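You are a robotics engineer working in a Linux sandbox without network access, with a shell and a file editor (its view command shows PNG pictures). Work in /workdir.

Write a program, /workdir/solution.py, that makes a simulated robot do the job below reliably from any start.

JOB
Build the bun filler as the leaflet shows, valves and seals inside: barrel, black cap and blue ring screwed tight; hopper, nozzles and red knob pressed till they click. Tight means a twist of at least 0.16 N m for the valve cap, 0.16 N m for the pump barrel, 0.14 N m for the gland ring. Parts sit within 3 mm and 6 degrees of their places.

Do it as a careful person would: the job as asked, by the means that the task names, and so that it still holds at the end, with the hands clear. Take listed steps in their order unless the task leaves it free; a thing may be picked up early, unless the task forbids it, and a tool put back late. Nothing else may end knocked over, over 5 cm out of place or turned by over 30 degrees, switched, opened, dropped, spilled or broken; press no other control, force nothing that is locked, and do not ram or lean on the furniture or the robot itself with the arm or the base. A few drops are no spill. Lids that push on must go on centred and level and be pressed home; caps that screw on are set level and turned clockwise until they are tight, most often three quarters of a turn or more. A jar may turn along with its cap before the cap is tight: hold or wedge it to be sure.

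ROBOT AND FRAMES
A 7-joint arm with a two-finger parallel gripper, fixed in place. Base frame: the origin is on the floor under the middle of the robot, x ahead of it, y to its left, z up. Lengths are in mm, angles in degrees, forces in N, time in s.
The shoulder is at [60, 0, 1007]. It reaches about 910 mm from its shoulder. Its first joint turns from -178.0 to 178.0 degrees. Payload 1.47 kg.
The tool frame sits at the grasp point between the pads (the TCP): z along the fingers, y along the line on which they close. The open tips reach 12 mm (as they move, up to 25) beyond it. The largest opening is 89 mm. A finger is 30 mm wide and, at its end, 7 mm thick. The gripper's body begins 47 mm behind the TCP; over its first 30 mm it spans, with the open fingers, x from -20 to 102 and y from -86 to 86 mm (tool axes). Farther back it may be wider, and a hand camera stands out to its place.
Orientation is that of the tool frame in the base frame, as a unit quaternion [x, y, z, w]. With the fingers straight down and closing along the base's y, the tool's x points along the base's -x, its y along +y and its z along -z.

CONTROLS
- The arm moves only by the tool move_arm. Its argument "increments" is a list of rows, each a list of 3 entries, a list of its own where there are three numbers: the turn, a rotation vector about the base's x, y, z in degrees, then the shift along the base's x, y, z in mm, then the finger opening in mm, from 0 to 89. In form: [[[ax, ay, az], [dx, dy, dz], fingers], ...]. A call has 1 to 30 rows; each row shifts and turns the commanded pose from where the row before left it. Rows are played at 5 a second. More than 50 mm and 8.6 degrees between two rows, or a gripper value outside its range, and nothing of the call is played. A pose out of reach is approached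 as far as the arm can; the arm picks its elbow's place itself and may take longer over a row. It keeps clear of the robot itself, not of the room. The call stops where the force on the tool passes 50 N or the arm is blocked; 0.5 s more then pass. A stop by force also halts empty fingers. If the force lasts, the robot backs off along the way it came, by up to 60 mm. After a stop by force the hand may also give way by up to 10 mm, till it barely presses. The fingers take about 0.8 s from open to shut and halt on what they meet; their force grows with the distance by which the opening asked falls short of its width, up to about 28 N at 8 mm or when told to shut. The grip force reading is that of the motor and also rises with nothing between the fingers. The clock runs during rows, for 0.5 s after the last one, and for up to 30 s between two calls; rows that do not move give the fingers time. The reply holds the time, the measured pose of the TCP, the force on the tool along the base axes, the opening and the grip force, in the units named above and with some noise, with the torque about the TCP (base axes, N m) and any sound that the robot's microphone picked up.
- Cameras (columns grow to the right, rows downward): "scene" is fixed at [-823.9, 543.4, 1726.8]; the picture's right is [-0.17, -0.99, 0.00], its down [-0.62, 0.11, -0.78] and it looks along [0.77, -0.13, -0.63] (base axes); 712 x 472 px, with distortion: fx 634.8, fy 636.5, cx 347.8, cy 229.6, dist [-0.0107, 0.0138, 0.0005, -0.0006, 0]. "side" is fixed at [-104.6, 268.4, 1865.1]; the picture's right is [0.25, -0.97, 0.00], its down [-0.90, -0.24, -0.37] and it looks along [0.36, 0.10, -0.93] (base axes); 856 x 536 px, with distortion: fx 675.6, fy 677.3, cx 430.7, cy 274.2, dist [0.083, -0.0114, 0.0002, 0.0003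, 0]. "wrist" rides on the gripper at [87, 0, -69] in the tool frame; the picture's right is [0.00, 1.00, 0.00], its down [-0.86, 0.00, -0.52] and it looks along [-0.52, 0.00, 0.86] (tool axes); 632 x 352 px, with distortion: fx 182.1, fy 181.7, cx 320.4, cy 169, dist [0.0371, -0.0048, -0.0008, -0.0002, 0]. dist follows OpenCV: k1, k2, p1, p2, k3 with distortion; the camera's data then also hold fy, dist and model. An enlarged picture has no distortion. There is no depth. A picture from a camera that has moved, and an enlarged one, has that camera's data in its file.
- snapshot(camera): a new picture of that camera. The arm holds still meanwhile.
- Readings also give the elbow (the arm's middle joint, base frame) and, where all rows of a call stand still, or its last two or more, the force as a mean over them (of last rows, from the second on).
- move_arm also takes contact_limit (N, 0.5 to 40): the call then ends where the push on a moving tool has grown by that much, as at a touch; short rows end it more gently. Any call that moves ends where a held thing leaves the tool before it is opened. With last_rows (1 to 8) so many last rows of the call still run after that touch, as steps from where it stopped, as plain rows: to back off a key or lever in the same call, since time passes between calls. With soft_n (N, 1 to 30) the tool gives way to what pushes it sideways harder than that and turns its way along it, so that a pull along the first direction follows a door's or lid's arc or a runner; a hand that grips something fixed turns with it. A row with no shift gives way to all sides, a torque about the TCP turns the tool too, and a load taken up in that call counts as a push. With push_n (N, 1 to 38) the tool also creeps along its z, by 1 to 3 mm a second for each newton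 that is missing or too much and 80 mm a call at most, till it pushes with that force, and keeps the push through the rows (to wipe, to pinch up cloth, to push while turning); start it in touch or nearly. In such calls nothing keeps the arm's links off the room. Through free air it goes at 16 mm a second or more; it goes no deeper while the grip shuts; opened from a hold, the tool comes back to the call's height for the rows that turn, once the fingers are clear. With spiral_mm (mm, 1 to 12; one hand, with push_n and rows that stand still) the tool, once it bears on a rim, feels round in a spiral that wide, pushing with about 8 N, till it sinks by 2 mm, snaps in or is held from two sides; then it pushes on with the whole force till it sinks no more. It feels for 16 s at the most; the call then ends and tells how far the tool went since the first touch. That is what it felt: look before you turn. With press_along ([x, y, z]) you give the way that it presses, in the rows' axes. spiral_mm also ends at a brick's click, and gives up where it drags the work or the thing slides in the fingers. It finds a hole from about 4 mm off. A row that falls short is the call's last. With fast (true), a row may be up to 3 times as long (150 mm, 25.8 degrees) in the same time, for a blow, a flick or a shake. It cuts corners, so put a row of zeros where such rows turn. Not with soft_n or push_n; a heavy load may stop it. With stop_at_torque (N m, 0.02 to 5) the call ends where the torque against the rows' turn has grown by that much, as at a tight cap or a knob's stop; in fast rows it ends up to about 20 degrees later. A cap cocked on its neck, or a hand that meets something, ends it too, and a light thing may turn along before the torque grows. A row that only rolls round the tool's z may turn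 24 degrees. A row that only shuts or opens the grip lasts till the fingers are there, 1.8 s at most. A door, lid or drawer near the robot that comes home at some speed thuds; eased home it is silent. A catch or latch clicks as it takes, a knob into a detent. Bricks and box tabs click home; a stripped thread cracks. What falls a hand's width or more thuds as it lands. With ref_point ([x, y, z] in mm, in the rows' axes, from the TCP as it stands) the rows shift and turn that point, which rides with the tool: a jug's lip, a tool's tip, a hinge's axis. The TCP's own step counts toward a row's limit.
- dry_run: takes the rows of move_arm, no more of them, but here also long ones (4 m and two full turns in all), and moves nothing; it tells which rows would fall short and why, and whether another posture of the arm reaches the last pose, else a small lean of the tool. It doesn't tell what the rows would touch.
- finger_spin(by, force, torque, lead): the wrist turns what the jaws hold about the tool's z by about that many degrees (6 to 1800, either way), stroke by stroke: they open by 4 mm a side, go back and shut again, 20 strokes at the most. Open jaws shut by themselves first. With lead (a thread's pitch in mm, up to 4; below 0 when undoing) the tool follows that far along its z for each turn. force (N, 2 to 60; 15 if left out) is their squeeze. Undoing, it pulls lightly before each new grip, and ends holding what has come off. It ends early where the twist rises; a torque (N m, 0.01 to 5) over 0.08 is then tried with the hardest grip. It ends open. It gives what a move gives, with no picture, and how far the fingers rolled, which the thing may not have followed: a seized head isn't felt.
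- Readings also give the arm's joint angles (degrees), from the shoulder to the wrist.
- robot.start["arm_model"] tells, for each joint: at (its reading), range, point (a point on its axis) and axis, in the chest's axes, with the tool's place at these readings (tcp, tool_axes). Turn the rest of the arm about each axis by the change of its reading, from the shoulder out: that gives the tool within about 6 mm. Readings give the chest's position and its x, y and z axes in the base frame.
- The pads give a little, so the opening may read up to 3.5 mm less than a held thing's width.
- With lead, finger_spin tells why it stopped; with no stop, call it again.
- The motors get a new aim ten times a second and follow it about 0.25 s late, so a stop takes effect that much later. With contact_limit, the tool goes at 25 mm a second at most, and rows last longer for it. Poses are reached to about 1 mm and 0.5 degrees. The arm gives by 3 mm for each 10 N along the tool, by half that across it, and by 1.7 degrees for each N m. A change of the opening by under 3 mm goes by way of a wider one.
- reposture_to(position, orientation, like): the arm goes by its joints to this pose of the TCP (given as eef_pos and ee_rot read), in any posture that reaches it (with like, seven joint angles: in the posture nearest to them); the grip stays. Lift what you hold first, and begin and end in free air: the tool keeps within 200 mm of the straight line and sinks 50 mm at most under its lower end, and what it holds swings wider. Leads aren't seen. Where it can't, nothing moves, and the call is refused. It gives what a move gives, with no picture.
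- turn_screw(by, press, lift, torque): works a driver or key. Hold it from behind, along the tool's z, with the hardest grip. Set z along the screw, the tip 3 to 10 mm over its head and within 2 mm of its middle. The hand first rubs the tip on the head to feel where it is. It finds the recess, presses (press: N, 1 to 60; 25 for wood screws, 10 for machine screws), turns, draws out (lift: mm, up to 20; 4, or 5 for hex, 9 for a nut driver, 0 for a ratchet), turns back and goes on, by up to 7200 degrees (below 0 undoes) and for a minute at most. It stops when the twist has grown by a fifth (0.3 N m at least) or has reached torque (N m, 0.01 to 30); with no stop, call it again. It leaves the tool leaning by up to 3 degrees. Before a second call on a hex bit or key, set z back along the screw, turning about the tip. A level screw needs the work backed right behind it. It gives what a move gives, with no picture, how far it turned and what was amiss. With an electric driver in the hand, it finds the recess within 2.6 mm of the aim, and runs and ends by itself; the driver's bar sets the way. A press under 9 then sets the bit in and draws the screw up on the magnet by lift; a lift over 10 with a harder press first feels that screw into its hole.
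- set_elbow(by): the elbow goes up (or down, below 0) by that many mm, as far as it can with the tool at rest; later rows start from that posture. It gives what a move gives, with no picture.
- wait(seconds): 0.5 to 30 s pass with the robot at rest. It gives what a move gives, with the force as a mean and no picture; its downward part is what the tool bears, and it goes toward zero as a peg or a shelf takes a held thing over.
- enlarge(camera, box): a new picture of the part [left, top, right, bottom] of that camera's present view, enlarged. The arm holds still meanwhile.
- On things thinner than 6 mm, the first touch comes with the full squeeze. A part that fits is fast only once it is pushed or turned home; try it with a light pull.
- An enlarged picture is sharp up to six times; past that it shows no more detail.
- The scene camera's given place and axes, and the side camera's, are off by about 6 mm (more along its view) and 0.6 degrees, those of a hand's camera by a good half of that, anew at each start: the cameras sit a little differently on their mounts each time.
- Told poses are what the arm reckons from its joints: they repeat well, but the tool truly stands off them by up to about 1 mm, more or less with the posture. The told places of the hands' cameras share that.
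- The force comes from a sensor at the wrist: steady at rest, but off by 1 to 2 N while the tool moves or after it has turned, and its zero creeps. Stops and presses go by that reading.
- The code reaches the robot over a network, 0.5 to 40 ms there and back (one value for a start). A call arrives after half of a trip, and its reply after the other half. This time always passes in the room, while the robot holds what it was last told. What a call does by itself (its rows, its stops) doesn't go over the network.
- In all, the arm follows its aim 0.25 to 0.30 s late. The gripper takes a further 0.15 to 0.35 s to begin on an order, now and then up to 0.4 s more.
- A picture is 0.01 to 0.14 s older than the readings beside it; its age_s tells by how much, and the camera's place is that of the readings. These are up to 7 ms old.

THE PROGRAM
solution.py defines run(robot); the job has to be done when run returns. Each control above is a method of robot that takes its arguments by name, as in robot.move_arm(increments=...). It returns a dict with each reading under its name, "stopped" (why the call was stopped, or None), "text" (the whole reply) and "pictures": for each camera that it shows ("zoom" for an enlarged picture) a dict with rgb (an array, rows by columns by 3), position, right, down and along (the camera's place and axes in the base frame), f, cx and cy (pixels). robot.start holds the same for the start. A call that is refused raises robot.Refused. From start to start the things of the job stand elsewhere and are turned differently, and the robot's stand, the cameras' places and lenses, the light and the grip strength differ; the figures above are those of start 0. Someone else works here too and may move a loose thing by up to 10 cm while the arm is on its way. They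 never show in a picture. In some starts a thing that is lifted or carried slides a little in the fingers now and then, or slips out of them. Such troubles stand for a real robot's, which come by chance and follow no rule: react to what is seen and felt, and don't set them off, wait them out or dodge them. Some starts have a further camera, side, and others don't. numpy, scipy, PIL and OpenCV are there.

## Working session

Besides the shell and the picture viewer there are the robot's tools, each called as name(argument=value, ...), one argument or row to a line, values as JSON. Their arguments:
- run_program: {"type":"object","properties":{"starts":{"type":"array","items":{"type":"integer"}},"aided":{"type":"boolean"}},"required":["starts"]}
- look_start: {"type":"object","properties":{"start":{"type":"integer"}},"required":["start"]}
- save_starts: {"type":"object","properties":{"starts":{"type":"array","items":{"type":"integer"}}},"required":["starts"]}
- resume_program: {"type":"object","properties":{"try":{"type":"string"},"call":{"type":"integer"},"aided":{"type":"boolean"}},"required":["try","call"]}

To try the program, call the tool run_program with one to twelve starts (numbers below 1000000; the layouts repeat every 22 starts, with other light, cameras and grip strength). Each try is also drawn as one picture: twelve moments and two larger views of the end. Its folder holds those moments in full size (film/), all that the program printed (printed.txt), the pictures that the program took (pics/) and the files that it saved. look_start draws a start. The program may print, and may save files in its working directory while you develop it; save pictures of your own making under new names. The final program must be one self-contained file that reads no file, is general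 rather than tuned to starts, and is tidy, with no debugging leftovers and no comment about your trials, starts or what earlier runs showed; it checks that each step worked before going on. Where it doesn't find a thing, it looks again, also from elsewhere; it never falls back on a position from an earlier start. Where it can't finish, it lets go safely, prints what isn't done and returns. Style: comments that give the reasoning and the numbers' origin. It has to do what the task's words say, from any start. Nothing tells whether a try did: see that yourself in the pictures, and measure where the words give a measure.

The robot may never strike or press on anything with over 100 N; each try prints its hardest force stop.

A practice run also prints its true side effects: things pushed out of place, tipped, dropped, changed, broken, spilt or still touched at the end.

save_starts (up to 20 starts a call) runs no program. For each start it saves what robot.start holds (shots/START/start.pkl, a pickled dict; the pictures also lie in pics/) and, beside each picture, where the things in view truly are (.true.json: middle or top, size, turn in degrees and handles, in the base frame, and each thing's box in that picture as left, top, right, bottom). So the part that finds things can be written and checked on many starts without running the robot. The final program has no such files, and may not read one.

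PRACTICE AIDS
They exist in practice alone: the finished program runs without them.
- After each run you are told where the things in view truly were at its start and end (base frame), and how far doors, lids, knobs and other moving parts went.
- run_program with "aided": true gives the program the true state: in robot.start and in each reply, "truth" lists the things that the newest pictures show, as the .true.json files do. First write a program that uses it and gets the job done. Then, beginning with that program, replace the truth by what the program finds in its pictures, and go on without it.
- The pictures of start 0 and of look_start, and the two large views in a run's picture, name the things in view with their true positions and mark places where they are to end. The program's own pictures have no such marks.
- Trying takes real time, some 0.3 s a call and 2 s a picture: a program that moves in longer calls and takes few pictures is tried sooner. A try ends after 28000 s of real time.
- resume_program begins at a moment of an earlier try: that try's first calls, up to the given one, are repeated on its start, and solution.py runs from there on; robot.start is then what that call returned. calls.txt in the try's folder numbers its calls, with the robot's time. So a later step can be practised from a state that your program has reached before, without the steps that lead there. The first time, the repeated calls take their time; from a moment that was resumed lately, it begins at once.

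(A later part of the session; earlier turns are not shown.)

```bash
cd /workdir && cat src/c_arm.py src/d_vision.py
```

```text
# ----------------------------------------------------------------------------------------
# The arm and its hand.
# ----------------------------------------------------------------------------------------

SHOULDER = np.array([60.0, 0.0, 1007.0])
WIDE = 89.0  # the largest opening
OVERHEAD = 1070.0  # with the TCP this high the fingers clear the leaflet, the tallest thing


class Mishap(Exception):
    """A move or a step didn't go as it should."""


def tip_reach(opening):
    """How far the tips stand beyond the TCP: they swing on 55 mm links, from 12 to 25 mm."""
    return np.sqrt(55 ** 2 - (opening / 2 - 9) ** 2) - 30


@lru_cache(maxsize=None)
def hand_shape(opening):
    """The hand as blocks in the tool frame, measured from pictures."""
    y, z = opening / 2, tip_reach(opening)
    # A pad, its holder and three blocks for the links.
    finger = [((-16, y, z - 41), (16, y + 7, z)), ((-8, y, z - 52), (8, y + 14, z - 9)),
              ((-14, min(y, 13), -62), (14, y + 18, z - 40)), ((-7, y + 10, z - 75), (7, y + 33, z - 42)),
              ((-7, y + 30, z - 95), (7, min(y + 52, 86), z - 55))]
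    # The gripper's body, which widens toward the wrist, the wrist, the camera and its strut.
    body = [((-25, -52, -80), (25, 52, -47)), ((-32, -52, -120), (32, 52, -80)),
            ((-39, -52, -185), (39, 52, -120)), ((-45, -45, -290), (45, 45, -185)),
            ((73, -13, -101), (105, 13, -64)), ((30, -6, -135), (80, 6, -88))]
    fingers = [Box(np.multiply(a, (1, side, 1)), np.multiply(b, (1, side, 1)))
               for a, b in finger for side in (1, -1)]
    return fingers + [Box(*corners) for corners in body]


@lru_cache(maxsize=None)
def hand_points(opening):
    """Points all over the hand, for keeping it clear of things.

    The pads end 2.5 mm short: so the same clearance that keeps the hand 3 mm from its
    neighbours lets the tips go down to half a millimetre over the table.
    """
    boxes = hand_shape(opening)
    points = np.vstack([box.skin(4 if k < 4 else 10) for k, box in enumerate(boxes)])
    return np.minimum(points, [np.inf, np.inf, tip_reach(opening) - 2.5])


@lru_cache(maxsize=None)
def hand_in_view(opening):
    """What the camera sees of the hand: the fingers and the front of the body."""
    boxes = hand_shape(opening)
    return Kind("hand", boxes[:6] + boxes[10:11], "dark", (0, 0, 0))


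def pointing_down(heading, pitch=0.0):
    """The tool's axes with its camera side toward the heading; a pitch lifts that side."""
    x = level(heading)
    return np.stack([x, np.cross(-UP, x), -UP], 1) @ turn([0, pitch, 0])


def to_polar(frame):
    """A tool pose as the arm sees it: azimuth, radius, height, heading and lean (two numbers).

    Heading and lean count from the arm's own direction, so the heading is close to the
    wrist's roll. A path that is straight in these numbers never winds the wrist past its end.
    """
    out = frame[:3, 3] - SHOULDER
    azimuth = azimuth_of(out)
    local = turn(-azimuth * UP) @ frame[:3, :3]
    lean = swing(-UP, local[:, 2])
    heading = azimuth_of(lean.T @ local[:, 0])
    return np.array([azimuth, norm(out[:2]), frame[2, 3], heading, *turn_vector(lean)[:2]])


def from_polar(polar):
    azimuth, radius, height, heading, *lean = polar
    position = np.append((SHOULDER + radius * level(azimuth))[:2], height)
    return pose(position, turn(azimuth * UP) @ turn([*lean, 0]) @ pointing_down(heading))


def polar_path(start, goal):
    """Poses along the arm's natural arc from start to goal, about one row apart."""
    a, b = to_polar(start), to_polar(goal)
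    d = np.abs(b - a)
    length = norm([np.radians(d[0]) * max(a[1], b[1]), d[1], d[2]])
    angle = norm([b[0] + b[3] - a[0] - a[3], d[4], d[5]])
    return [from_polar(p) for p in np.linspace(a, b, int(max(length / 45, angle / 7.5)) + 2)[1:]]


class Arm:
    """Moves the tool through poses and keeps the newest readings."""

    def __init__(self, robot):
        self.robot = robot
        self.reading = robot.start
        self.model = {key: np.array(value) for key, value in robot.start["arm_model"].items()}
        self.chest = pose(robot.start["chest position"], np.array(robot.start["chest axes"]).T)
        self.aim = self.tool  # rows add to the commanded pose, not to the measured one
        self.opening = WIDE
        self.clicked = False  # whether a catch has been heard

    @property
    def tool(self):
        return pose(self.reading["eef_pos"], Rotation.from_quat(self.reading["ee_rot"]).as_matrix())

    @property
    def width(self):
        return self.reading["gripper_width"]

    @property
    def force(self):
        return np.array(self.reading["contact_force"])

    def forward(self, joints):
        """The tool's pose and each joint's point and axis at these joint angles."""
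        motion, points, axes = self.chest, [], []
        for point, axis, angle in zip(self.model["point"], self.model["axis"],
                                      joints - self.model["at"]):
            points.append(apply(motion, point))
            axes.append(motion[:3, :3] @ axis)
            motion = motion @ turned_about(point, turn(axis * angle))
        tool = motion @ pose(self.model["tcp"], self.model["tool_axes"].T)
        return tool, np.array(points), np.array(axes)

    def posture(self, frame):
        """Joint angles and points that reach a pose with the elbow up (joint 3 at 0), or None."""
        # The wrist's centre, 247 mm behind the TCP and 76 mm off the tool's axis, can't be
        # farther from the shoulder than upper arm and forearm are long.
        x, y, z = apply(inverse(frame), SHOULDER)
        if np.hypot(np.hypot(x, y) - 76, z + 247) > 645:
            return None
        azimuth, _, _, heading, *_ = to_polar(frame)
        joints = np.array([azimuth, 15, 0, 105, 0, 60, -heading])
        free = [0, 1, 3, 4, 5, 6]
        for _ in range(25):
            tool, points, axes = self.forward(joints)
            # One radian of turn counts as 200 mm of shift.
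            error = np.append(frame[:3, 3] - tool[:3, 3],
                              200 * np.radians(turn_vector(frame @ inverse(tool))))
            if norm(error) < 0.5:
                break
            slope = np.hstack([np.cross(axes, tool[:3, 3] - points), 200 * axes])[free].T
            step = np.degrees(np.linalg.solve(slope.T @ slope + 25 * np.eye(6), slope.T @ error))
            joints[free] += step * min(1, 25 / np.abs(step).max())
        else:
            return None
        # Keep off a stretched or folded elbow and a straight wrist, where the arm can't follow
        # a line. The last 10 degrees of roll, past the joint's end, come from a swing of the elbow.
        low, high = (-170, -80, -1, 20, -120, 14, -185), (170, 105, 1, 172, 120, 150, 185)
        return (joints, points) if np.all((joints > low) & (joints < high)) else None

    def rows(self, frames, step=48.0):
        """Rows from the commanded pose through the poses, within the limits of a row."""
        rows, last = [], self.aim
        for frame in frames:
            shift, rotation = frame[:3, 3] - last[:3, 3], turn_vector(frame @ inverse(last))
            count = int(max(norm(shift) / step, norm(rotation) / 8.5)) + 1
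            rows += [[(rotation / count).tolist(), (shift / count).tolist(), self.opening]] * count
            last = frame
        return rows

    def note(self, reply):
        self.reading = reply
        self.clicked |= bool(re.search("heard:.*(snap|click)", reply["text"]))

    def play(self, frames, step=48.0, **options):
        """Moves through the poses. Returns why the arm stopped early, or None."""
        rows = self.rows(frames, step)
        for first in range(0, len(rows), 30):
            self.note(self.robot.move_arm(increments=rows[first:first + 30], **options))
            short = "out of reach" in self.reading["text"]
            if self.reading["stopped"] or short or "push_n" in options:
                self.aim = self.tool
                return self.reading["stopped"] or ("out of reach" if short else None)
        self.aim = frames[-1]
        return None

    def move(self, frames, step=48.0):
        """Moves through poses where nothing should be in the way."""
        stopped = self.play(frames, step)
        if stopped:
            raise Mishap(f"the arm stopped on its way ({stopped})")

    def settle(self, frame):
        """Takes out what friction in the joints leaves of a move, up to a millimetre."""
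        for _ in range(3):
            error = frame[:3, 3] - self.tool[:3, 3]
            if norm(error) < 0.3 and norm(turn_vector(frame @ inverse(self.tool))) < 0.3:
                break
            self.move([frame @ inverse(self.tool) @ self.aim])

    def can_follow(self, frames):
        """Asks the robot whether the arm gets through the poses from where it is."""
        frames = frames[::-1][::len(frames) // 30 + 1][::-1]
        rows = [[turn_vector(b @ inverse(a)).tolist(), (b[:3, 3] - a[:3, 3]).tolist(), self.opening]
                for a, b in zip([self.aim] + frames, frames)]
        return "would fall short" not in self.robot.dry_run(increments=rows)

    def set_fingers(self, opening):
        self.opening = float(np.clip(opening, 0, WIDE))
        self.move([self.aim, self.aim])

    def raise_elbow(self):
        """The arm drops its elbow when the wrist nears its end; this brings it back up."""
        posture = self.posture(self.aim)
        sag = posture[1][3, 2] - self.reading["elbow"][2] if posture else 0
        if sag > 30 and abs(posture[0][6]) < 135:
            self.note(self.robot.set_elbow(by=float(sag)))

    def reposture(self, frame):
        """Goes to a pose in the plain elbow-up posture."""
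        self.note(self.robot.reposture_to(
            position=frame[:3, 3].tolist(), like=self.posture(frame)[0].tolist(),
            orientation=Rotation.from_matrix(frame[:3, :3]).as_quat().tolist()))
        self.aim = self.tool

    def spin(self, **options):
        self.note(self.robot.finger_spin(**options))
        self.aim, self.opening = self.tool, min(self.width, WIDE)


# ----------------------------------------------------------------------------------------
# Seeing. Things are found, and their poses refined, by matching the edges of their known
# shapes to the edges in enlarged pictures of the hand camera.
# ----------------------------------------------------------------------------------------

# The hand camera in the tool frame (columns: the picture's right, its down, the view).
CAMERA = pose((86.7, 0, -69.2), np.array([[0, 1, 0], [-0.8558, 0, -0.5174], [-0.5174, 0, 0.8558]]).T)
EDGE_STEP = 16.0  # a change of colour this large (of 255) over two pixels is half an edge
SHAPE_ERROR = 0.5  # how far the measured shapes may be from the real ones
DIRECTIONS = 8  # the search tells so many directions of edges apart


def strength(step):
    """How much a change of colour counts as an edge, 0 to 1; glints count no more than rims."""
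    return step ** 2 / (step ** 2 + EDGE_STEP ** 2)


def has_colour(rgb, colour):
    """Loose colour classes. They only rule places out, so they allow for any cast of light."""
    r, g, b = np.moveaxis(rgb + np.float32(4), -1, 0)
    bright = np.maximum(np.maximum(r, g), b)
    blue = (b > 1.25 * g) & (b > 1.45 * r)
    red = (r > 1.85 * g) & (r > 1.7 * b)
    wood = (r > 1.45 * b) & (g > 1.15 * b) & (r > 1.08 * g) & ~red
    plain = ~(blue | red | wood)
    return {"blue": blue, "red": red, "wood": wood, "grey": ~wood, "steel": ~(blue | red),
            "pale": plain & (bright > 100), "dark": ~(blue | red) & (bright < 100)}[colour]


def in_sight(points, eye, things):
    """Which points the things don't hide from the eye."""
    seen, rays = np.ones(len(points), bool), unit(points - eye)
    for thing in things:
        way, back = thing.middle - eye, inverse(thing.frame)
        near = seen & (way @ way - (rays @ way) ** 2 < thing.kind.radius ** 2)
        if near.any():
            seen[near] = ~hidden_by(thing.kind.solids, apply(back, points[near]), apply(back, eye))
    return seen


class Picture:
    """An enlarged picture of the hand camera.

    told is the camera's pose as the robot tells it. mount is shared by all pictures: by how
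    much the camera sits off that (shift, turn) and its focal length is off (per cent).
    screens are the hand and what it held, as they stood then.
    """

    def __init__(self, data, told, mount, screens):
        self.told, self.mount, self.screens = told, mount, screens
        self.focal, self.centre = data["f"], np.array([data["cx"], data["cy"]])
        self.rgb = cv2.GaussianBlur(np.asarray(data["rgb"], np.uint8), (0, 0), 0.8)
        self.size = np.array(self.rgb.shape[1::-1])
        self.edges = {}

    def camera(self, mount=None):
        mount = self.mount if mount is None else mount
        return self.told @ pose(mount[:3], turn(mount[3:6]))

    @property
    def eye(self):
        return apply(self.told, self.mount[:3])

    def projection(self, mount=None):
        """The 3 x 4 matrix that takes a point to its pixel times its depth, and its depth."""
        mount = self.mount if mount is None else mount
        focal = self.focal * (1 + mount[6] / 100)
        lens = np.array([[focal, 0, self.centre[0]], [0, focal, self.centre[1]], [0, 0, 1]])
        return lens @ inverse(self.camera(mount))[:3]

    def project(self, points, mount=None):
        """Pixels and depths of points."""
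        q = apply(self.projection(mount), points)
        depth = np.maximum(q[..., 2], 1e-3)
        return q[..., :2] / depth[..., None], depth

    def inside(self, pixels, border=0):
        return ((pixels >= border) & (pixels <= self.size - 1 - border)).all(-1)

    def covers(self, point, radius):
        """Whether any of a ball is in the picture."""
        pixel, depth = self.project(point)
        return depth > 20 and self.inside(pixel, -radius * self.focal / depth)

    def sees(self, points, others=(), border=0):
        """Which points are in the picture and hidden by neither the hand nor the other things."""
        seen = self.inside(self.project(points)[0], border)
        seen[seen] = in_sight(points[seen], self.eye, self.screens + list(others))
        return seen

    def shows(self, colour, points):
        pixels = np.clip(self.project(points)[0], 0, self.size - 1).round().astype(int)
        return has_colour(self.rgb[pixels[:, 1], pixels[:, 0]], colour)

    def outline(self, thing, gap):
        """A thing's visible edges, about gap pixels apart: own points, pixels and directions."""
        spacing = max(gap * norm(thing.middle - self.eye) / self.focal, thing.kind.radius / 60)
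        points, tangents = visible_lines(thing.kind.solids, apply(inverse(thing.frame), self.eye), spacing)
        pixels = self.project(apply(thing.frame, points))[0]
        ahead = self.project(apply(thing.frame, points + 0.1 * tangents))[0]
        return points, pixels, unit(ahead - pixels)

    def edge_maps(self, reach):
        """For each direction, at half size: the best such edge within reach pixels, 0 to 255."""
        if reach not in self.edges:
            gx, gy = (cv2.Sobel(self.rgb, cv2.CV_32F, *way, scale=0.25) for way in ((1, 0), (0, 1)))
            xx, xy, yy = (gx * gx).sum(2), (gx * gy).sum(2), (gy * gy).sum(2)
            step, across = np.sqrt(xx + yy), np.arctan2(2 * xy, xx - yy) / 2
            # Only the crest of an edge counts, or a glint would pass for a wide band of edges.
            v, u = np.indices(step.shape, np.float32)
            beside = [cv2.remap(step, u + k * np.cos(across), v + k * np.sin(across), cv2.INTER_LINEAR)
                      for k in (-1, 1)]
            crest = 255 * strength(step) * (step >= np.maximum(*beside))
            maps = []
            for k in range(DIRECTIONS):
                layer = crest * np.maximum(np.cos(2 * (across - k * np.pi / DIRECTIONS)), 0) ** 2
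                # An edge counts the less the farther off it is, and half at the full reach.
                for distance in range(1, reach + 1):
                    layer = np.maximum(layer, cv2.dilate(layer, None) * 0.5 ** ((2 * distance - 1) / reach ** 2))
                maps.append(layer[::2, ::2].astype(np.uint8))
            self.edges[reach] = np.array(maps)
        return self.edges[reach]

    def unexplained(self, known):
        """At half size: where the picture shows neither the hand nor edges of known things."""
        free = np.ones(self.rgb[::2, ::2].shape[:2], np.uint8)
        for thing in self.screens + list(known):
            for solid in thing.kind.solids:
                pixels, depths = self.project(apply(thing.frame, solid.lines(UP, 2)[0]))
                pixels = np.int32(np.round(pixels[depths > 10] / 2))
                if thing.kind in SUPPORTS and isinstance(solid, Box):  # parts may stand on these
                    free[tuple(pixels[self.inside(2 * pixels)].T[::-1])] = 0
                elif len(pixels):
                    cv2.fillConvexPoly(free, cv2.convexHull(pixels), 0)
        free = cv2.erode(free, None)
        free[[0, -1]] = free[:, [0, -1]] = 0  # all that is outside is looked up here
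        return free


class EdgeMatch:
    """The picture's edges that lie near a thing's expected edges: within a few times blur (mm)."""

    def __init__(self, picture, thing, others, blur):
        self.picture = picture
        self.blur = max(blur * picture.focal / picture.project(thing.middle)[1], 1.2)  # in pixels
        points, pixels, along = picture.outline(thing, 5)
        seen = picture.sees(apply(thing.frame, points), others, 3)
        self.share = seen.mean() if len(seen) else 0.0
        self.points, self.pixels, along = points[seen], pixels[seen], along[seen]
        self.across = along[:, ::-1] * [1, -1]
        if not seen.any():
            return
        reach = int(2.5 * self.blur) + 4
        offsets = np.arange(-reach, reach + 1.0)
        grid = self.pixels[:, None] + offsets[:, None] * self.across[:, None]
        colours = np.mean([cv2.remap(picture.rgb, (grid + k * along[:, None]).astype(np.float32), None,
                                     cv2.INTER_LINEAR, borderMode=cv2.BORDER_REPLICATE)
                           for k in (-1.5, 0, 1.5)], 0)
        steps = norm(colours[:, 2:] - colours[:, :-2], axis=2)
        before, here, after = steps[:, :-2], steps[:, 1:-1], steps[:, 2:]
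        peak = (here > before) & (here >= after)
        # A parabola through three samples puts each peak between the pixels.
        bend = np.minimum(before - 2 * here + after, -1e-6)
        self.places = offsets[2:-2] + np.where(peak, 0.5 * (before - after) / bend, 0)
        self.strengths = np.where(peak, strength(here), 0)

    def travel(self, frame, mount=None):
        """How far each expected edge has moved across itself with the thing at this pose."""
        pixels = self.picture.project(apply(frame, self.points), mount)[0]
        return ((pixels - self.pixels) * self.across).sum(1)

    def pair(self, travel=0):
        """For each expected edge: the way to the best edge near it, and how good that one is."""
        ways = self.places - np.reshape(travel, (-1, 1))
        worth = self.strengths * np.exp(-0.5 * (ways / self.blur) ** 2)
        best = np.arange(len(ways)), worth.argmax(1)
        return ways[best], worth[best]


def match_edges(thing, pictures, others, blur):
    matches = [EdgeMatch(picture, thing, others, blur) for picture in pictures
               if picture.covers(thing.middle, thing.kind.radius)]
    return [match for match in matches if len(match.points) >= 12]


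def likeness(thing, pictures, others=()):
    """Which share of a thing's edges the pictures show; less if a blue or red one isn't so."""
    others = [other for other in others if other is not thing]
    total = weight = 0.0
    for match in match_edges(thing, pictures, others, SHAPE_ERROR):
        score = match.pair()[1].mean()
        if thing.kind.colour in ("blue", "red"):
            skin = apply(thing.frame, thing.kind.skin[::5])
            skin = skin[match.picture.sees(skin, others)]
            # Glints, shade and the rim's mixed pixels take up to half of it.
            score *= min(1, 2 * match.picture.shows(thing.kind.colour, skin).sum() / max(len(skin), 1))
        total, weight = total + match.share * score, weight + match.share
    return total / (weight + 0.03)


def fit(thing, pictures, slack, others=(), blur=4.0, mount_slack=None):
    """Moves a thing until its edges lie on those in the pictures, and returns it as a new Thing.

    slack has one row for each way in which the thing is free: a shift and a turn about its
    middle (six numbers), of the size by which it is likely to be off. blur: from how far (mm)
    edges pull at first; it halves from round to round. With mount_slack the camera's mount is
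    fitted too.
    """
    others = [other for other in others if other is not thing]
    slack = np.array(slack, float)
    mount, first_mount = pictures[0].mount, pictures[0].mount.copy()
    x = np.zeros(len(slack) + (0 if mount_slack is None else len(mount)))

    def state(x):
        motion = x[:len(slack)] @ slack
        frame = shifted(turned_about(thing.middle, turn(motion[3:])) @ thing.frame, motion[:3])
        return frame, first_mount + (0 if mount_slack is None else x[len(slack):] * mount_slack)

    for blur in np.geomspace(blur, SHAPE_ERROR, int(np.log2(blur / SHAPE_ERROR)) + 2):
        matches = match_edges(Thing(thing.kind, state(x)[0]), pictures, others, blur)
        for _ in range(5):
            states = [state(x)] + [state(x + 1e-3 * e) for e in np.eye(len(x))]
            normal, right = np.eye(len(x)), -x
            for match in matches:
                travel, *nudged = (match.travel(*s) for s in states)
                slope = (np.array(nudged) - travel) / 1e-3
                ways, worth = match.pair(travel)
                # Neighbouring samples err alike, so about four of them make one measurement.
                weighted = slope * worth / (4 * match.blur ** 2)
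                normal, right = normal + weighted @ slope.T, right + weighted @ ways
            x = x + np.linalg.solve(normal, right)
        mount[:] = state(x)[1]
    result = Thing(thing.kind, state(x)[0])
    result.score = likeness(result, pictures, others)
    return result


def freedom(shift=(0, 0, 0), rotation=(0, 0, 0), axes=np.eye(3)):
    """The slack for fit: likely errors along and about three axes (columns); 0 holds it fixed."""
    rows = np.kron(np.eye(2), axes.T) * np.append(shift, rotation)[:, None]
    return rows[rows.any(1)]


@lru_cache(maxsize=4096)
def sketch(kind, view):
    """A fixed number of points, and tangents, of the edges seen from a rough direction."""
    points, tangents = visible_lines(kind.solids, kind.middle + 350 * unit(view), kind.radius / 12)
    chosen = np.linspace(0, len(points) - 1, 64 if kind in PARTS else 160).round().astype(int)
    return points[chosen], tangents[chosen]


def resting(kind, tilt, height, yaw):
    """A pose on a level support at z = 0, with the kind's probe over the origin."""
    rotation = turn(yaw * UP) @ turn([-tilt, 0, 0])
    return pose(np.append(-(rotation @ kind.probe)[:2], height), rotation)


class Search:
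    """Looks for further things in pictures, leaving out what known things account for."""

    def __init__(self, pictures, known):
        self.pictures = pictures
        self.free = [picture.unexplained(known) for picture in pictures]

    def likely(self, kind, probes):
        """Which places for its probe have the kind's colour, and an edge near, in most views."""
        votes, views = np.zeros((2, len(probes)))
        near = kind.girth if kind in PARTS else 20
        for picture, free in zip(self.pictures, self.free):
            pixels, depths = picture.project(probes)
            seen = np.flatnonzero(picture.inside(pixels))
            u, v = (pixels[seen] // 2).astype(int).T
            blank = np.uint8(picture.edge_maps(3).max(0) * free < 110)
            way = 2 * cv2.distanceTransform(blank, cv2.DIST_L2, 3)[v, u] * depths[seen] / picture.focal
            views[seen] += free[v, u]
            votes[seen] += free[v, u] * (way < near) * picture.shows(kind.colour, probes[seen])
        return votes > 0.6 * views

    def scores(self, kind, rests, spots, grid):
        """How well the edges match for each rest at each of some spots close to one another."""
        total, weight = np.zeros((2, len(spots), len(rests)))
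        centre = spots.mean(0)
        for picture, free in zip(self.pictures, self.free):
            if not picture.covers(centre, kind.radius + 40):
                continue
            points, tangents = [], []
            for rest in rests:
                view = unit(apply(inverse(rest), picture.eye - centre) - kind.middle)
                p, t = sketch(kind, tuple(np.round(view * (8 if kind in PARTS else 3)) + 0.01))
                points.append(apply(rest, p))
                tangents.append(t @ rest[:3, :3].T)
            points, tangents = np.array(points), np.array(tangents)
            along = picture.project(centre + points + tangents)[0] - picture.project(centre + points)[0]
            layer = np.round(np.arctan2(-along[..., 0], along[..., 1]) / np.pi * DIRECTIONS) % DIRECTIONS
            matrix = picture.projection()
            u, v, depth = (np.float32(points @ row[:3]) + np.float32(spots @ row[:3] + row[3])[:, None, None]
                           for row in matrix * [[0.5], [0.5], [1]])
            depth = np.maximum(depth, 1)
            rows, columns = free.shape
            index = (np.clip(v / depth + 0.5, 0, rows - 1).astype(np.int32) * columns
                     + np.clip(u / depth + 0.5, 0, columns - 1).astype(np.int32))
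            counted = free.take(index)
            edges = picture.edge_maps(3 if grid < 4 else 8).take(index + np.int32(layer) * free.size)
            total += (edges * counted).mean(2, np.float32) / 255
            weight += counted.mean(2, np.float32)
        # A glimpse at a picture's border must not outdo a thing that is seen whole, twice.
        return total / (weight + 0.4)

    def guesses(self, kind, tilt, height, spots, grid, count):
        """The best matches of a kind, tilted so and turned any way, over spots a grid apart."""
        # Between two yaws no edge moves by more than two spots. Upright, a round part has one.
        lever = norm(kind.skin - kind.probe, axis=1).max()
        lever *= np.sin(np.radians(tilt)) if kind in PARTS else 1
        yaws = np.linspace(0, 360, int(np.pi * lever / grid) + 1, endpoint=False)
        rests = [resting(kind, tilt, height, yaw) for yaw in yaws]
        spots = spots[self.likely(kind, spots + apply(rests[0], kind.probe))]
        best, turned = np.zeros(len(spots)), np.zeros(len(spots), int)
        # Within a cell 20 spots wide a thing shows the camera the same edges.
        cells = np.floor(spots[:, :2] / (20 * grid)) @ [1000, 1]
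        for cell in np.unique(cells):
            scores = self.scores(kind, rests, spots[cells == cell], grid)
            best[cells == cell], turned[cells == cell] = scores.max(1), scores.argmax(1)
        guesses = []
        while len(guesses) < count and best.any():
            k = best.argmax()
            guesses.append(Thing(kind, shifted(rests[turned[k]], spots[k]), best[k]))
            best[norm(spots - spots[k], axis=1) < kind.radius] = 0
        return guesses
```

```bash
cd /workdir && cat src/e_room.py src/f_plan.py src/g_steps.py
```

```text
# ----------------------------------------------------------------------------------------
# What is known of the room.
# ----------------------------------------------------------------------------------------

# Things show 55 to 85 % of their edges; clutter that happens to fit stays under 50 %.
CONVINCING = 0.52


class Room:
    """Where the things are, as last seen."""

    def __init__(self):
        self.table = None  # points that span the table top
        self.base = None
        self.furniture = []  # the boards and the leaflet
        self.loose = []
        self.mounted = []

    @property
    def things(self):
        return ([self.base] if self.base else []) + self.furniture + self.loose + self.mounted

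    def others(self, *left_out):
        return [thing for thing in self.things if thing not in left_out]

    def move_base(self, frame):
        motion = frame @ inverse(self.base.frame)
        for thing in [self.base] + self.mounted:
            thing.frame = motion @ thing.frame

    def find_table(self, pictures):
        """The table is the largest patch, at its height, that all views show as wood."""
        steps = np.arange(-1100, 1100, 10)
        points = np.stack(np.meshgrid(steps, steps, TABLE), -1).reshape(-1, 3)
        votes, views = np.zeros((2, len(points)))
        for picture in pictures:
            seen = picture.inside(picture.project(points)[0])
            views[seen] += 1
            votes[seen] += picture.shows("wood", points[seen])
        wood = np.uint8(votes > 0.6 * views).reshape(len(steps), -1)
        # Things on the table cut its wood into pieces; widened by 50 mm they join up.
        count, patches = cv2.connectedComponents(cv2.dilate(wood, np.ones((11, 11))))
        if count < 2:
            raise Mishap("no table is in view")
        largest = np.bincount(patches[wood > 0]).argmax()
        self.table = points[(patches == largest).ravel()]

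    def ground(self, points):
        """The height of the level surface under each point: the table, a board or the base."""
        heights = np.full(len(points), TABLE)
        for thing in self.things:
            if thing.kind in SUPPORTS:
                own = apply(inverse(thing.frame), points)[:, :2]
                for box in (solid for solid in thing.kind.solids if isinstance(solid, Box)):
                    over = ((own > box.low[:2]) & (own < box.high[:2])).all(1)
                    heights[over] = np.maximum(heights[over], TABLE + box.high[2])
        return heights

    def spots(self, grid, centre=SHOULDER, radius=1000):
        """A grid of places round a centre where something could stand."""
        steps = np.arange(-radius, radius, grid)
        spots = np.stack(np.meshgrid(centre[0] + steps, centre[1] + steps, TABLE), -1).reshape(-1, 3)
        spots = spots[norm((spots - centre)[:, :2], axis=1) < radius]
        spots = spots[within_hull(self.table, spots)]
        spots[:, 2] = self.ground(spots)
        return spots

    def free_spots(self, part):
        """A few roomy, level places well within reach where a part can be set down."""
        spots = self.spots(20)
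        reach = norm((spots - SHOULDER)[:, :2], axis=1)
        # Between the things that stand on the table there is sure to be table.
        feet = np.vstack([apply(thing.frame, thing.kind.skin) for thing in self.furniture + [self.base]])
        spots = spots[(reach > 440) & (reach < 670) & within_hull(feet[feet[:, 2] < TABLE + 10], spots, -25)]
        footprint = (part.kind.girth if part.kind is LID else 22) + 8
        for azimuth in range(0, 360, 45):
            spots = spots[self.ground(spots + footprint * level(azimuth)) == spots[:, 2]]
        standing = np.vstack([apply(thing.frame, thing.kind.skin) for thing in self.others(part)])
        room = cKDTree(standing[standing[:, 2] > TABLE + BOARD + 2, :2]).query(spots[:, :2])[0]
        spots, room = spots[room > part.kind.girth + 20], room[room > part.kind.girth + 20]
        chosen = []
        for spot in spots[np.argsort(norm(spots - part.middle, axis=1) / 15 - np.minimum(room, 100))]:
            if len(chosen) < 5 and all(norm(spot - other) > 80 for other in chosen):
                chosen.append(spot)
        return chosen

    def find_fixture(self, kind, pictures, **where):
        """The base, a board or the leaflet, with how well it matches as its score; or None."""
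        guesses = Search(pictures, [thing for thing in self.things if thing.kind is not kind]).guesses(
            kind, *(kind.lying or (0, 0)), self.spots(10, **where) * [1, 1, 0] + TABLE * UP, 10, 1)
        if not guesses or guesses[0].score < 0.45:
            return None
        return fit(guesses[0], pictures, freedom((8, 8, 0), (0, 0, 4)), blur=8)

    def find_parts(self, kind, count, pictures, ghosts=(), **where):
        """Up to so many more parts of a kind, the likeliest first; ghosts are known not to be any."""
        search, found = Search(pictures, self.things), []
        # Parts stand, lean with one side on a board's edge, lie, or stand on their heads.
        # The later ways cost much more time, and are tried only while a part is missing.
        lean = np.degrees(np.arctan(BOARD / (1.2 * kind.girth)))
        standing = [(0, 0)] + [(0, SEAL_REST)] * (kind is SEAL)
        standing += [(lean, BOARD / 1.2)] * bool(kind.height < 2 * kind.girth)
        fallen = [kind.lying] * bool(kind.lying) + [(180, kind.height)] * (kind is not SEAL)
        for ways in [standing, fallen] if kind.colour == "steel" else [standing + fallen]:
            for tilt, height in ways:
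                grid = 8 if kind.radius > 60 and 45 < tilt < 135 else 3
                for guess in search.guesses(kind, tilt, height, self.spots(grid, **where), grid, count + 2):
                    if guess.score > 0.3 and all(norm(guess.middle - ghost.middle) > 10 for ghost in ghosts):
                        slack = freedom((grid, grid, grid), (10, 10, 0), guess.frame[:3, :3])
                        found.append(fit(guess, pictures, slack, self.things, blur=grid + 1))
                        found[-1].score = (found[-1].score + guess.score) / 2
            best = []
            for thing in sorted(found, key=lambda thing: -thing.score):
                if all(norm(thing.middle - other.middle) > 1.5 * kind.radius for other in best):
                    best.append(thing)
            if sum(thing.score > CONVINCING for thing in best) >= count:
                break
        return best[:count]

    def clearance(self, points, left_out=(), enough=30.0):
        """How near the points come to the table and the things, up to enough."""
        least = min(points[:, 2].min() - TABLE, enough)
        extent = Box(points.min(0), points.max(0))
        for thing in self.others(*left_out):
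            if extent.distance(thing.middle[None])[0] > thing.kind.radius + least:
                continue
            own = apply(inverse(thing.frame), points)
            bounds, reach = thing.kind.bounds, max(least, 0)
            own = own[((own > bounds.low - reach) & (own < bounds.high + reach)).all(1)]
            for solid in thing.kind.solids if len(own) else ():
                least = min(least, solid.distance(own).min())
        return least


# ----------------------------------------------------------------------------------------
# Planning how to hold a part, so that the hand fits both where it is and where it is to go.
# ----------------------------------------------------------------------------------------

BACK_OFF = 45.0  # the hand comes and goes along its fingers over this length
CLEAR = 2.9  # the least distance that the hand keeps from all that it doesn't grip
PITCHES = (0, 6, -6, 12, -12, 20, -20, 30, -30, 40, -40, 50, 60, 68, 90, 110, 125, 135)

Grasp = namedtuple("Grasp", "cost pitch width frame")  # frame: the tool in the part's frame
Access = namedtuple("Access", "cost tool opening part")  # how the open hand gets at a part


@lru_cache(maxsize=None)
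def grasps(kind):
    """The ways to hold a part with the fingers closing square to its axis, the firmest first."""
    ways = []
    for pitch, (low, high, widths, side, handicap) in product(PITCHES, kind.holds):
        heights, widths = np.linspace(low, high, 30), np.linspace(*np.broadcast_to(widths, 2), 30)
        rotation, options = pointing_down(0, pitch), []
        corners = np.array([[-16, 0, 0], [16, 0, 0]]) @ rotation.T
        onward, centred = np.copysign(1, pitch), abs(corners[0, 0])
        # A grasp is set by how far down the part the tips' corners reach and how far past its
        # axis: the first is limited where the part stands, the second where it lies.
        for bottom, past in product(np.unique([-4, 1, low / 2, low, low + 3, (low + high) / 2]),
                                    (4.7, 7, 12, 20, 30, centred, 1.6 * centred)):
            tips = np.array([onward * (past - centred), side, bottom - corners[:, 2].min()])
            x, _, z = ((np.outer(heights, UP) + [0, side, 0] - tips) @ rotation).T
            held = (abs(x) < 14) & (z < 0.01) & (z > -35)
            firmness = min(held.mean() * (high - low) / min(high - low, 18), 1)
            if firmness < 0.45 or bottom < low and abs(pitch) < 20:
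                continue
            width = widths[held].max()
            frame = pose(tips, rotation) @ pose((0, 0, -tip_reach(width)))
            hand = apply(frame, hand_points(round(width + 2.4)))
            if kind.solids[0].distance(hand[kind.bounds.distance(hand) < 1]).min(initial=1) > 0.6:
                cost = (handicap + abs(pitch) / 10 + 4 * (1 - firmness) + abs(x[held].mean()) / 12
                        + abs(bottom - low) / 30)
                options.append(([cost, -bottom, past * (pitch >= 50)], Grasp(cost, pitch, width, frame)))
        kept = []
        for marks, grasp in sorted(options, key=lambda option: option[0]):
            if not any(np.all(np.less_equal(other, marks)) for other in kept):
                kept.append(marks)
                ways.append(grasp)
    return sorted(ways, key=lambda grasp: grasp.cost)


def backed_off(tool, by=BACK_OFF):
    return tool @ pose((0, 0, -by))


def squared_up(frame):
    """A round part's frame, turned about its own axis so that its y is level."""
    axis = frame[:3, 2]
    y = unit(np.cross(axis, frame[:3, 3] - SHOULDER) if abs(axis[2]) > 0.9999 else np.cross(UP, axis))
    return pose(frame[:3, 3], np.stack([np.cross(y, axis), y, axis], 1))


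class Planner:
    """Chooses grasps that the arm can reach and for which the hand has room."""

    def __init__(self, arm, room):
        self.arm, self.room = arm, room
        self.refused = []  # poses to which the robot found no way

    def strain(self, tool):
        """How awkward a pose is for the arm; infinite where it can't get there."""
        posture = self.arm.posture(tool)
        if posture is None or any(norm((tool - other)[:3, 3]) < 60 and norm(turn_vector(tool @ inverse(other))) < 25
                                  for other in self.refused):
            return np.inf
        joints, points = posture
        # The forearm and the wrist's housing are up to 85 mm thick about their axes.
        if self.room.clearance(np.linspace(points[3], points[4], 4), enough=85) < 85:
            return np.inf
        # With the upper arm leaning back the shoulder spins round; near the end of the roll
        # the elbow swings out.
        return 0.3 * (joints[1] < 3) + abs(joints[6]) / 150 + max(abs(joints[6]) - 140, 0) / 15

    def access(self, part, grasp, left_out):
        """The best turn about a part's axis at which the open hand can come to a grasp, or None."""
        best = None
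        tools = [squared_up(part.frame) @ pose(rotation=turn(roll * UP)) @ grasp.frame
                 for roll in range(0, 360, 10)]
        costs = [abs(to_polar(tool)[3]) / 150 + abs(tool[2, 1]) * 3 for tool in tools]
        for k, gap in product(np.argsort(costs), (8, 4)):
            tool, opening = tools[k], round(grasp.width + 2 * gap)
            cost = (8 - gap) / 8
            if best and costs[k] + cost >= best.cost or tool[2, 2] > -0.3:
                continue
            shut = apply(tool, hand_points(round(grasp.width)))
            if shut[:, 2].min() < TABLE + CLEAR:
                continue
            cost += abs(tool[2, 1]) * 3 + self.strain(backed_off(tool))
            if np.isinf(cost) or np.isinf(self.strain(tool)) or self.room.clearance(shut, left_out, 4) < CLEAR:
                continue
            way = [backed_off(tool, by) for by in (0, 12, 28, BACK_OFF)]
            way += [shifted(tool, 30 * UP), shifted(way[-1], 40 * UP), shifted(way[-1], 90 * UP)]
            for frame in way:
                clearance = self.room.clearance(apply(frame, hand_points(opening)), left_out, 12)
                cost += (12 - clearance) / 20
                if clearance < CLEAR:
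                    break
            else:
                if not best or cost < best.cost:
                    best = Access(cost, tool, opening, part)
        return best

    def transfer(self, part, goals, allowed=lambda grasp: True):
        """The best way to take a part and put it in one of the poses: (grasp, take, put) or None."""
        best, least = None, np.inf
        for grasp in filter(allowed, grasps(part.kind)):
            if grasp.cost > least or best and grasp.cost > best[0].cost + 0.75:
                break
            take = self.access(part, grasp, [part])
            for goal in goals if take else ():
                put = self.access(Thing(part.kind, goal), grasp, [part])
                if put and grasp.cost + take.cost + put.cost < least:
                    best, least = (grasp, take, put), grasp.cost + take.cost + put.cost
                    break
        return best

    def to_seat(self, part, step):
        """The way from where a part is straight to its place on the filler, or None."""
        def allowed(grasp):
            if step.fixing == "screw":  # the wrist's roll must be the thread's axis
                return grasp.pitch == 0 and abs(grasp.frame[0, 3]) < 0.1
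            return abs(grasp.pitch) <= 30
        return self.transfer(part, [self.room.base.frame @ pose((*step.port, step.rest))], allowed)

    def aside(self, part):
        """The way to stand a part on a free spot or, failing that, to lay it down handier there."""
        spots = self.room.free_spots(part)
        plan = self.transfer(part, [pose(spot) for spot in spots], lambda grasp: grasp.pitch < 90)
        if plan or not part.kind.lying:
            return plan
        # With its top more or less toward the robot it is the easiest to stand up from there.
        goals = (shifted(resting(part.kind, *part.kind.lying, azimuth_of(spot - SHOULDER) + 90 + skew), spot)
                 for spot in spots for skew in (70, -70, 30, -30))
        handy = (goal for goal in goals
                 if self.room.clearance(apply(goal, part.kind.skin) + 3 * UP, [part], 3) > 1
                 and any(self.access(Thing(part.kind, goal), grasp, [part])
                         for grasp in grasps(part.kind) if 30 <= grasp.pitch < 90))
        return self.transfer(part, list(islice(handy, 4)))


# ----------------------------------------------------------------------------------------
# The leaflet's steps, in its order. Heights are those of the part's foot over the table:
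# entry, where it meets what it goes onto; rest, down to where the hand lowers it freely;
# seat, where it ends. The fingers don't fit into the sockets, so the inlet valve and the
# seals are let go with the tips on the rim and slide down the last centimetre in the bore.
# ----------------------------------------------------------------------------------------

Step = namedtuple("Step", "name kind port onto entry rest seat fixing")
STEPS = [
    Step("inlet valve", VALVE, INLET, BASE, 72, 48, 38, "drop"),
    Step("outlet valve", VALVE, OUTLET, BASE, 62, 38.5, 38, "drop"),
    Step("black cap", CAP, OUTLET, BASE, 74, 60, 52, "screw"),
    Step("hopper seal", SEAL, INLET, BASE, 74, 72.3, 56, "drop"),
    Step("barrel seal", SEAL, PUMP, BASE, 54, 54.3, 38, "drop"),
    Step("barrel", BARREL, PUMP, BASE, 54, 50, 44, "screw"),
    Step("piston", PISTON, PUMP, BARREL, 134, 44.5, 44, "drop"),
    Step("blue ring", GLAND, PUMP, PISTON, 169, 130, 124, "screw"),
    Step("red knob", KNOB, PUMP, PISTON, 169, 165, 160, "press"),
    Step("hopper", HOPPER, INLET, BASE, 74, 68, 62, "press"),
    Step("lid", LID, INLET, HOPPER, 172, 169, 164, "press"),
    Step("first nozzle", NOZZLE, SPIGOTS[0], BASE, 42, 37, 30, "press"),
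    Step("second nozzle", NOZZLE, SPIGOTS[1], BASE, 42, 37, 30, "press"),
]
```

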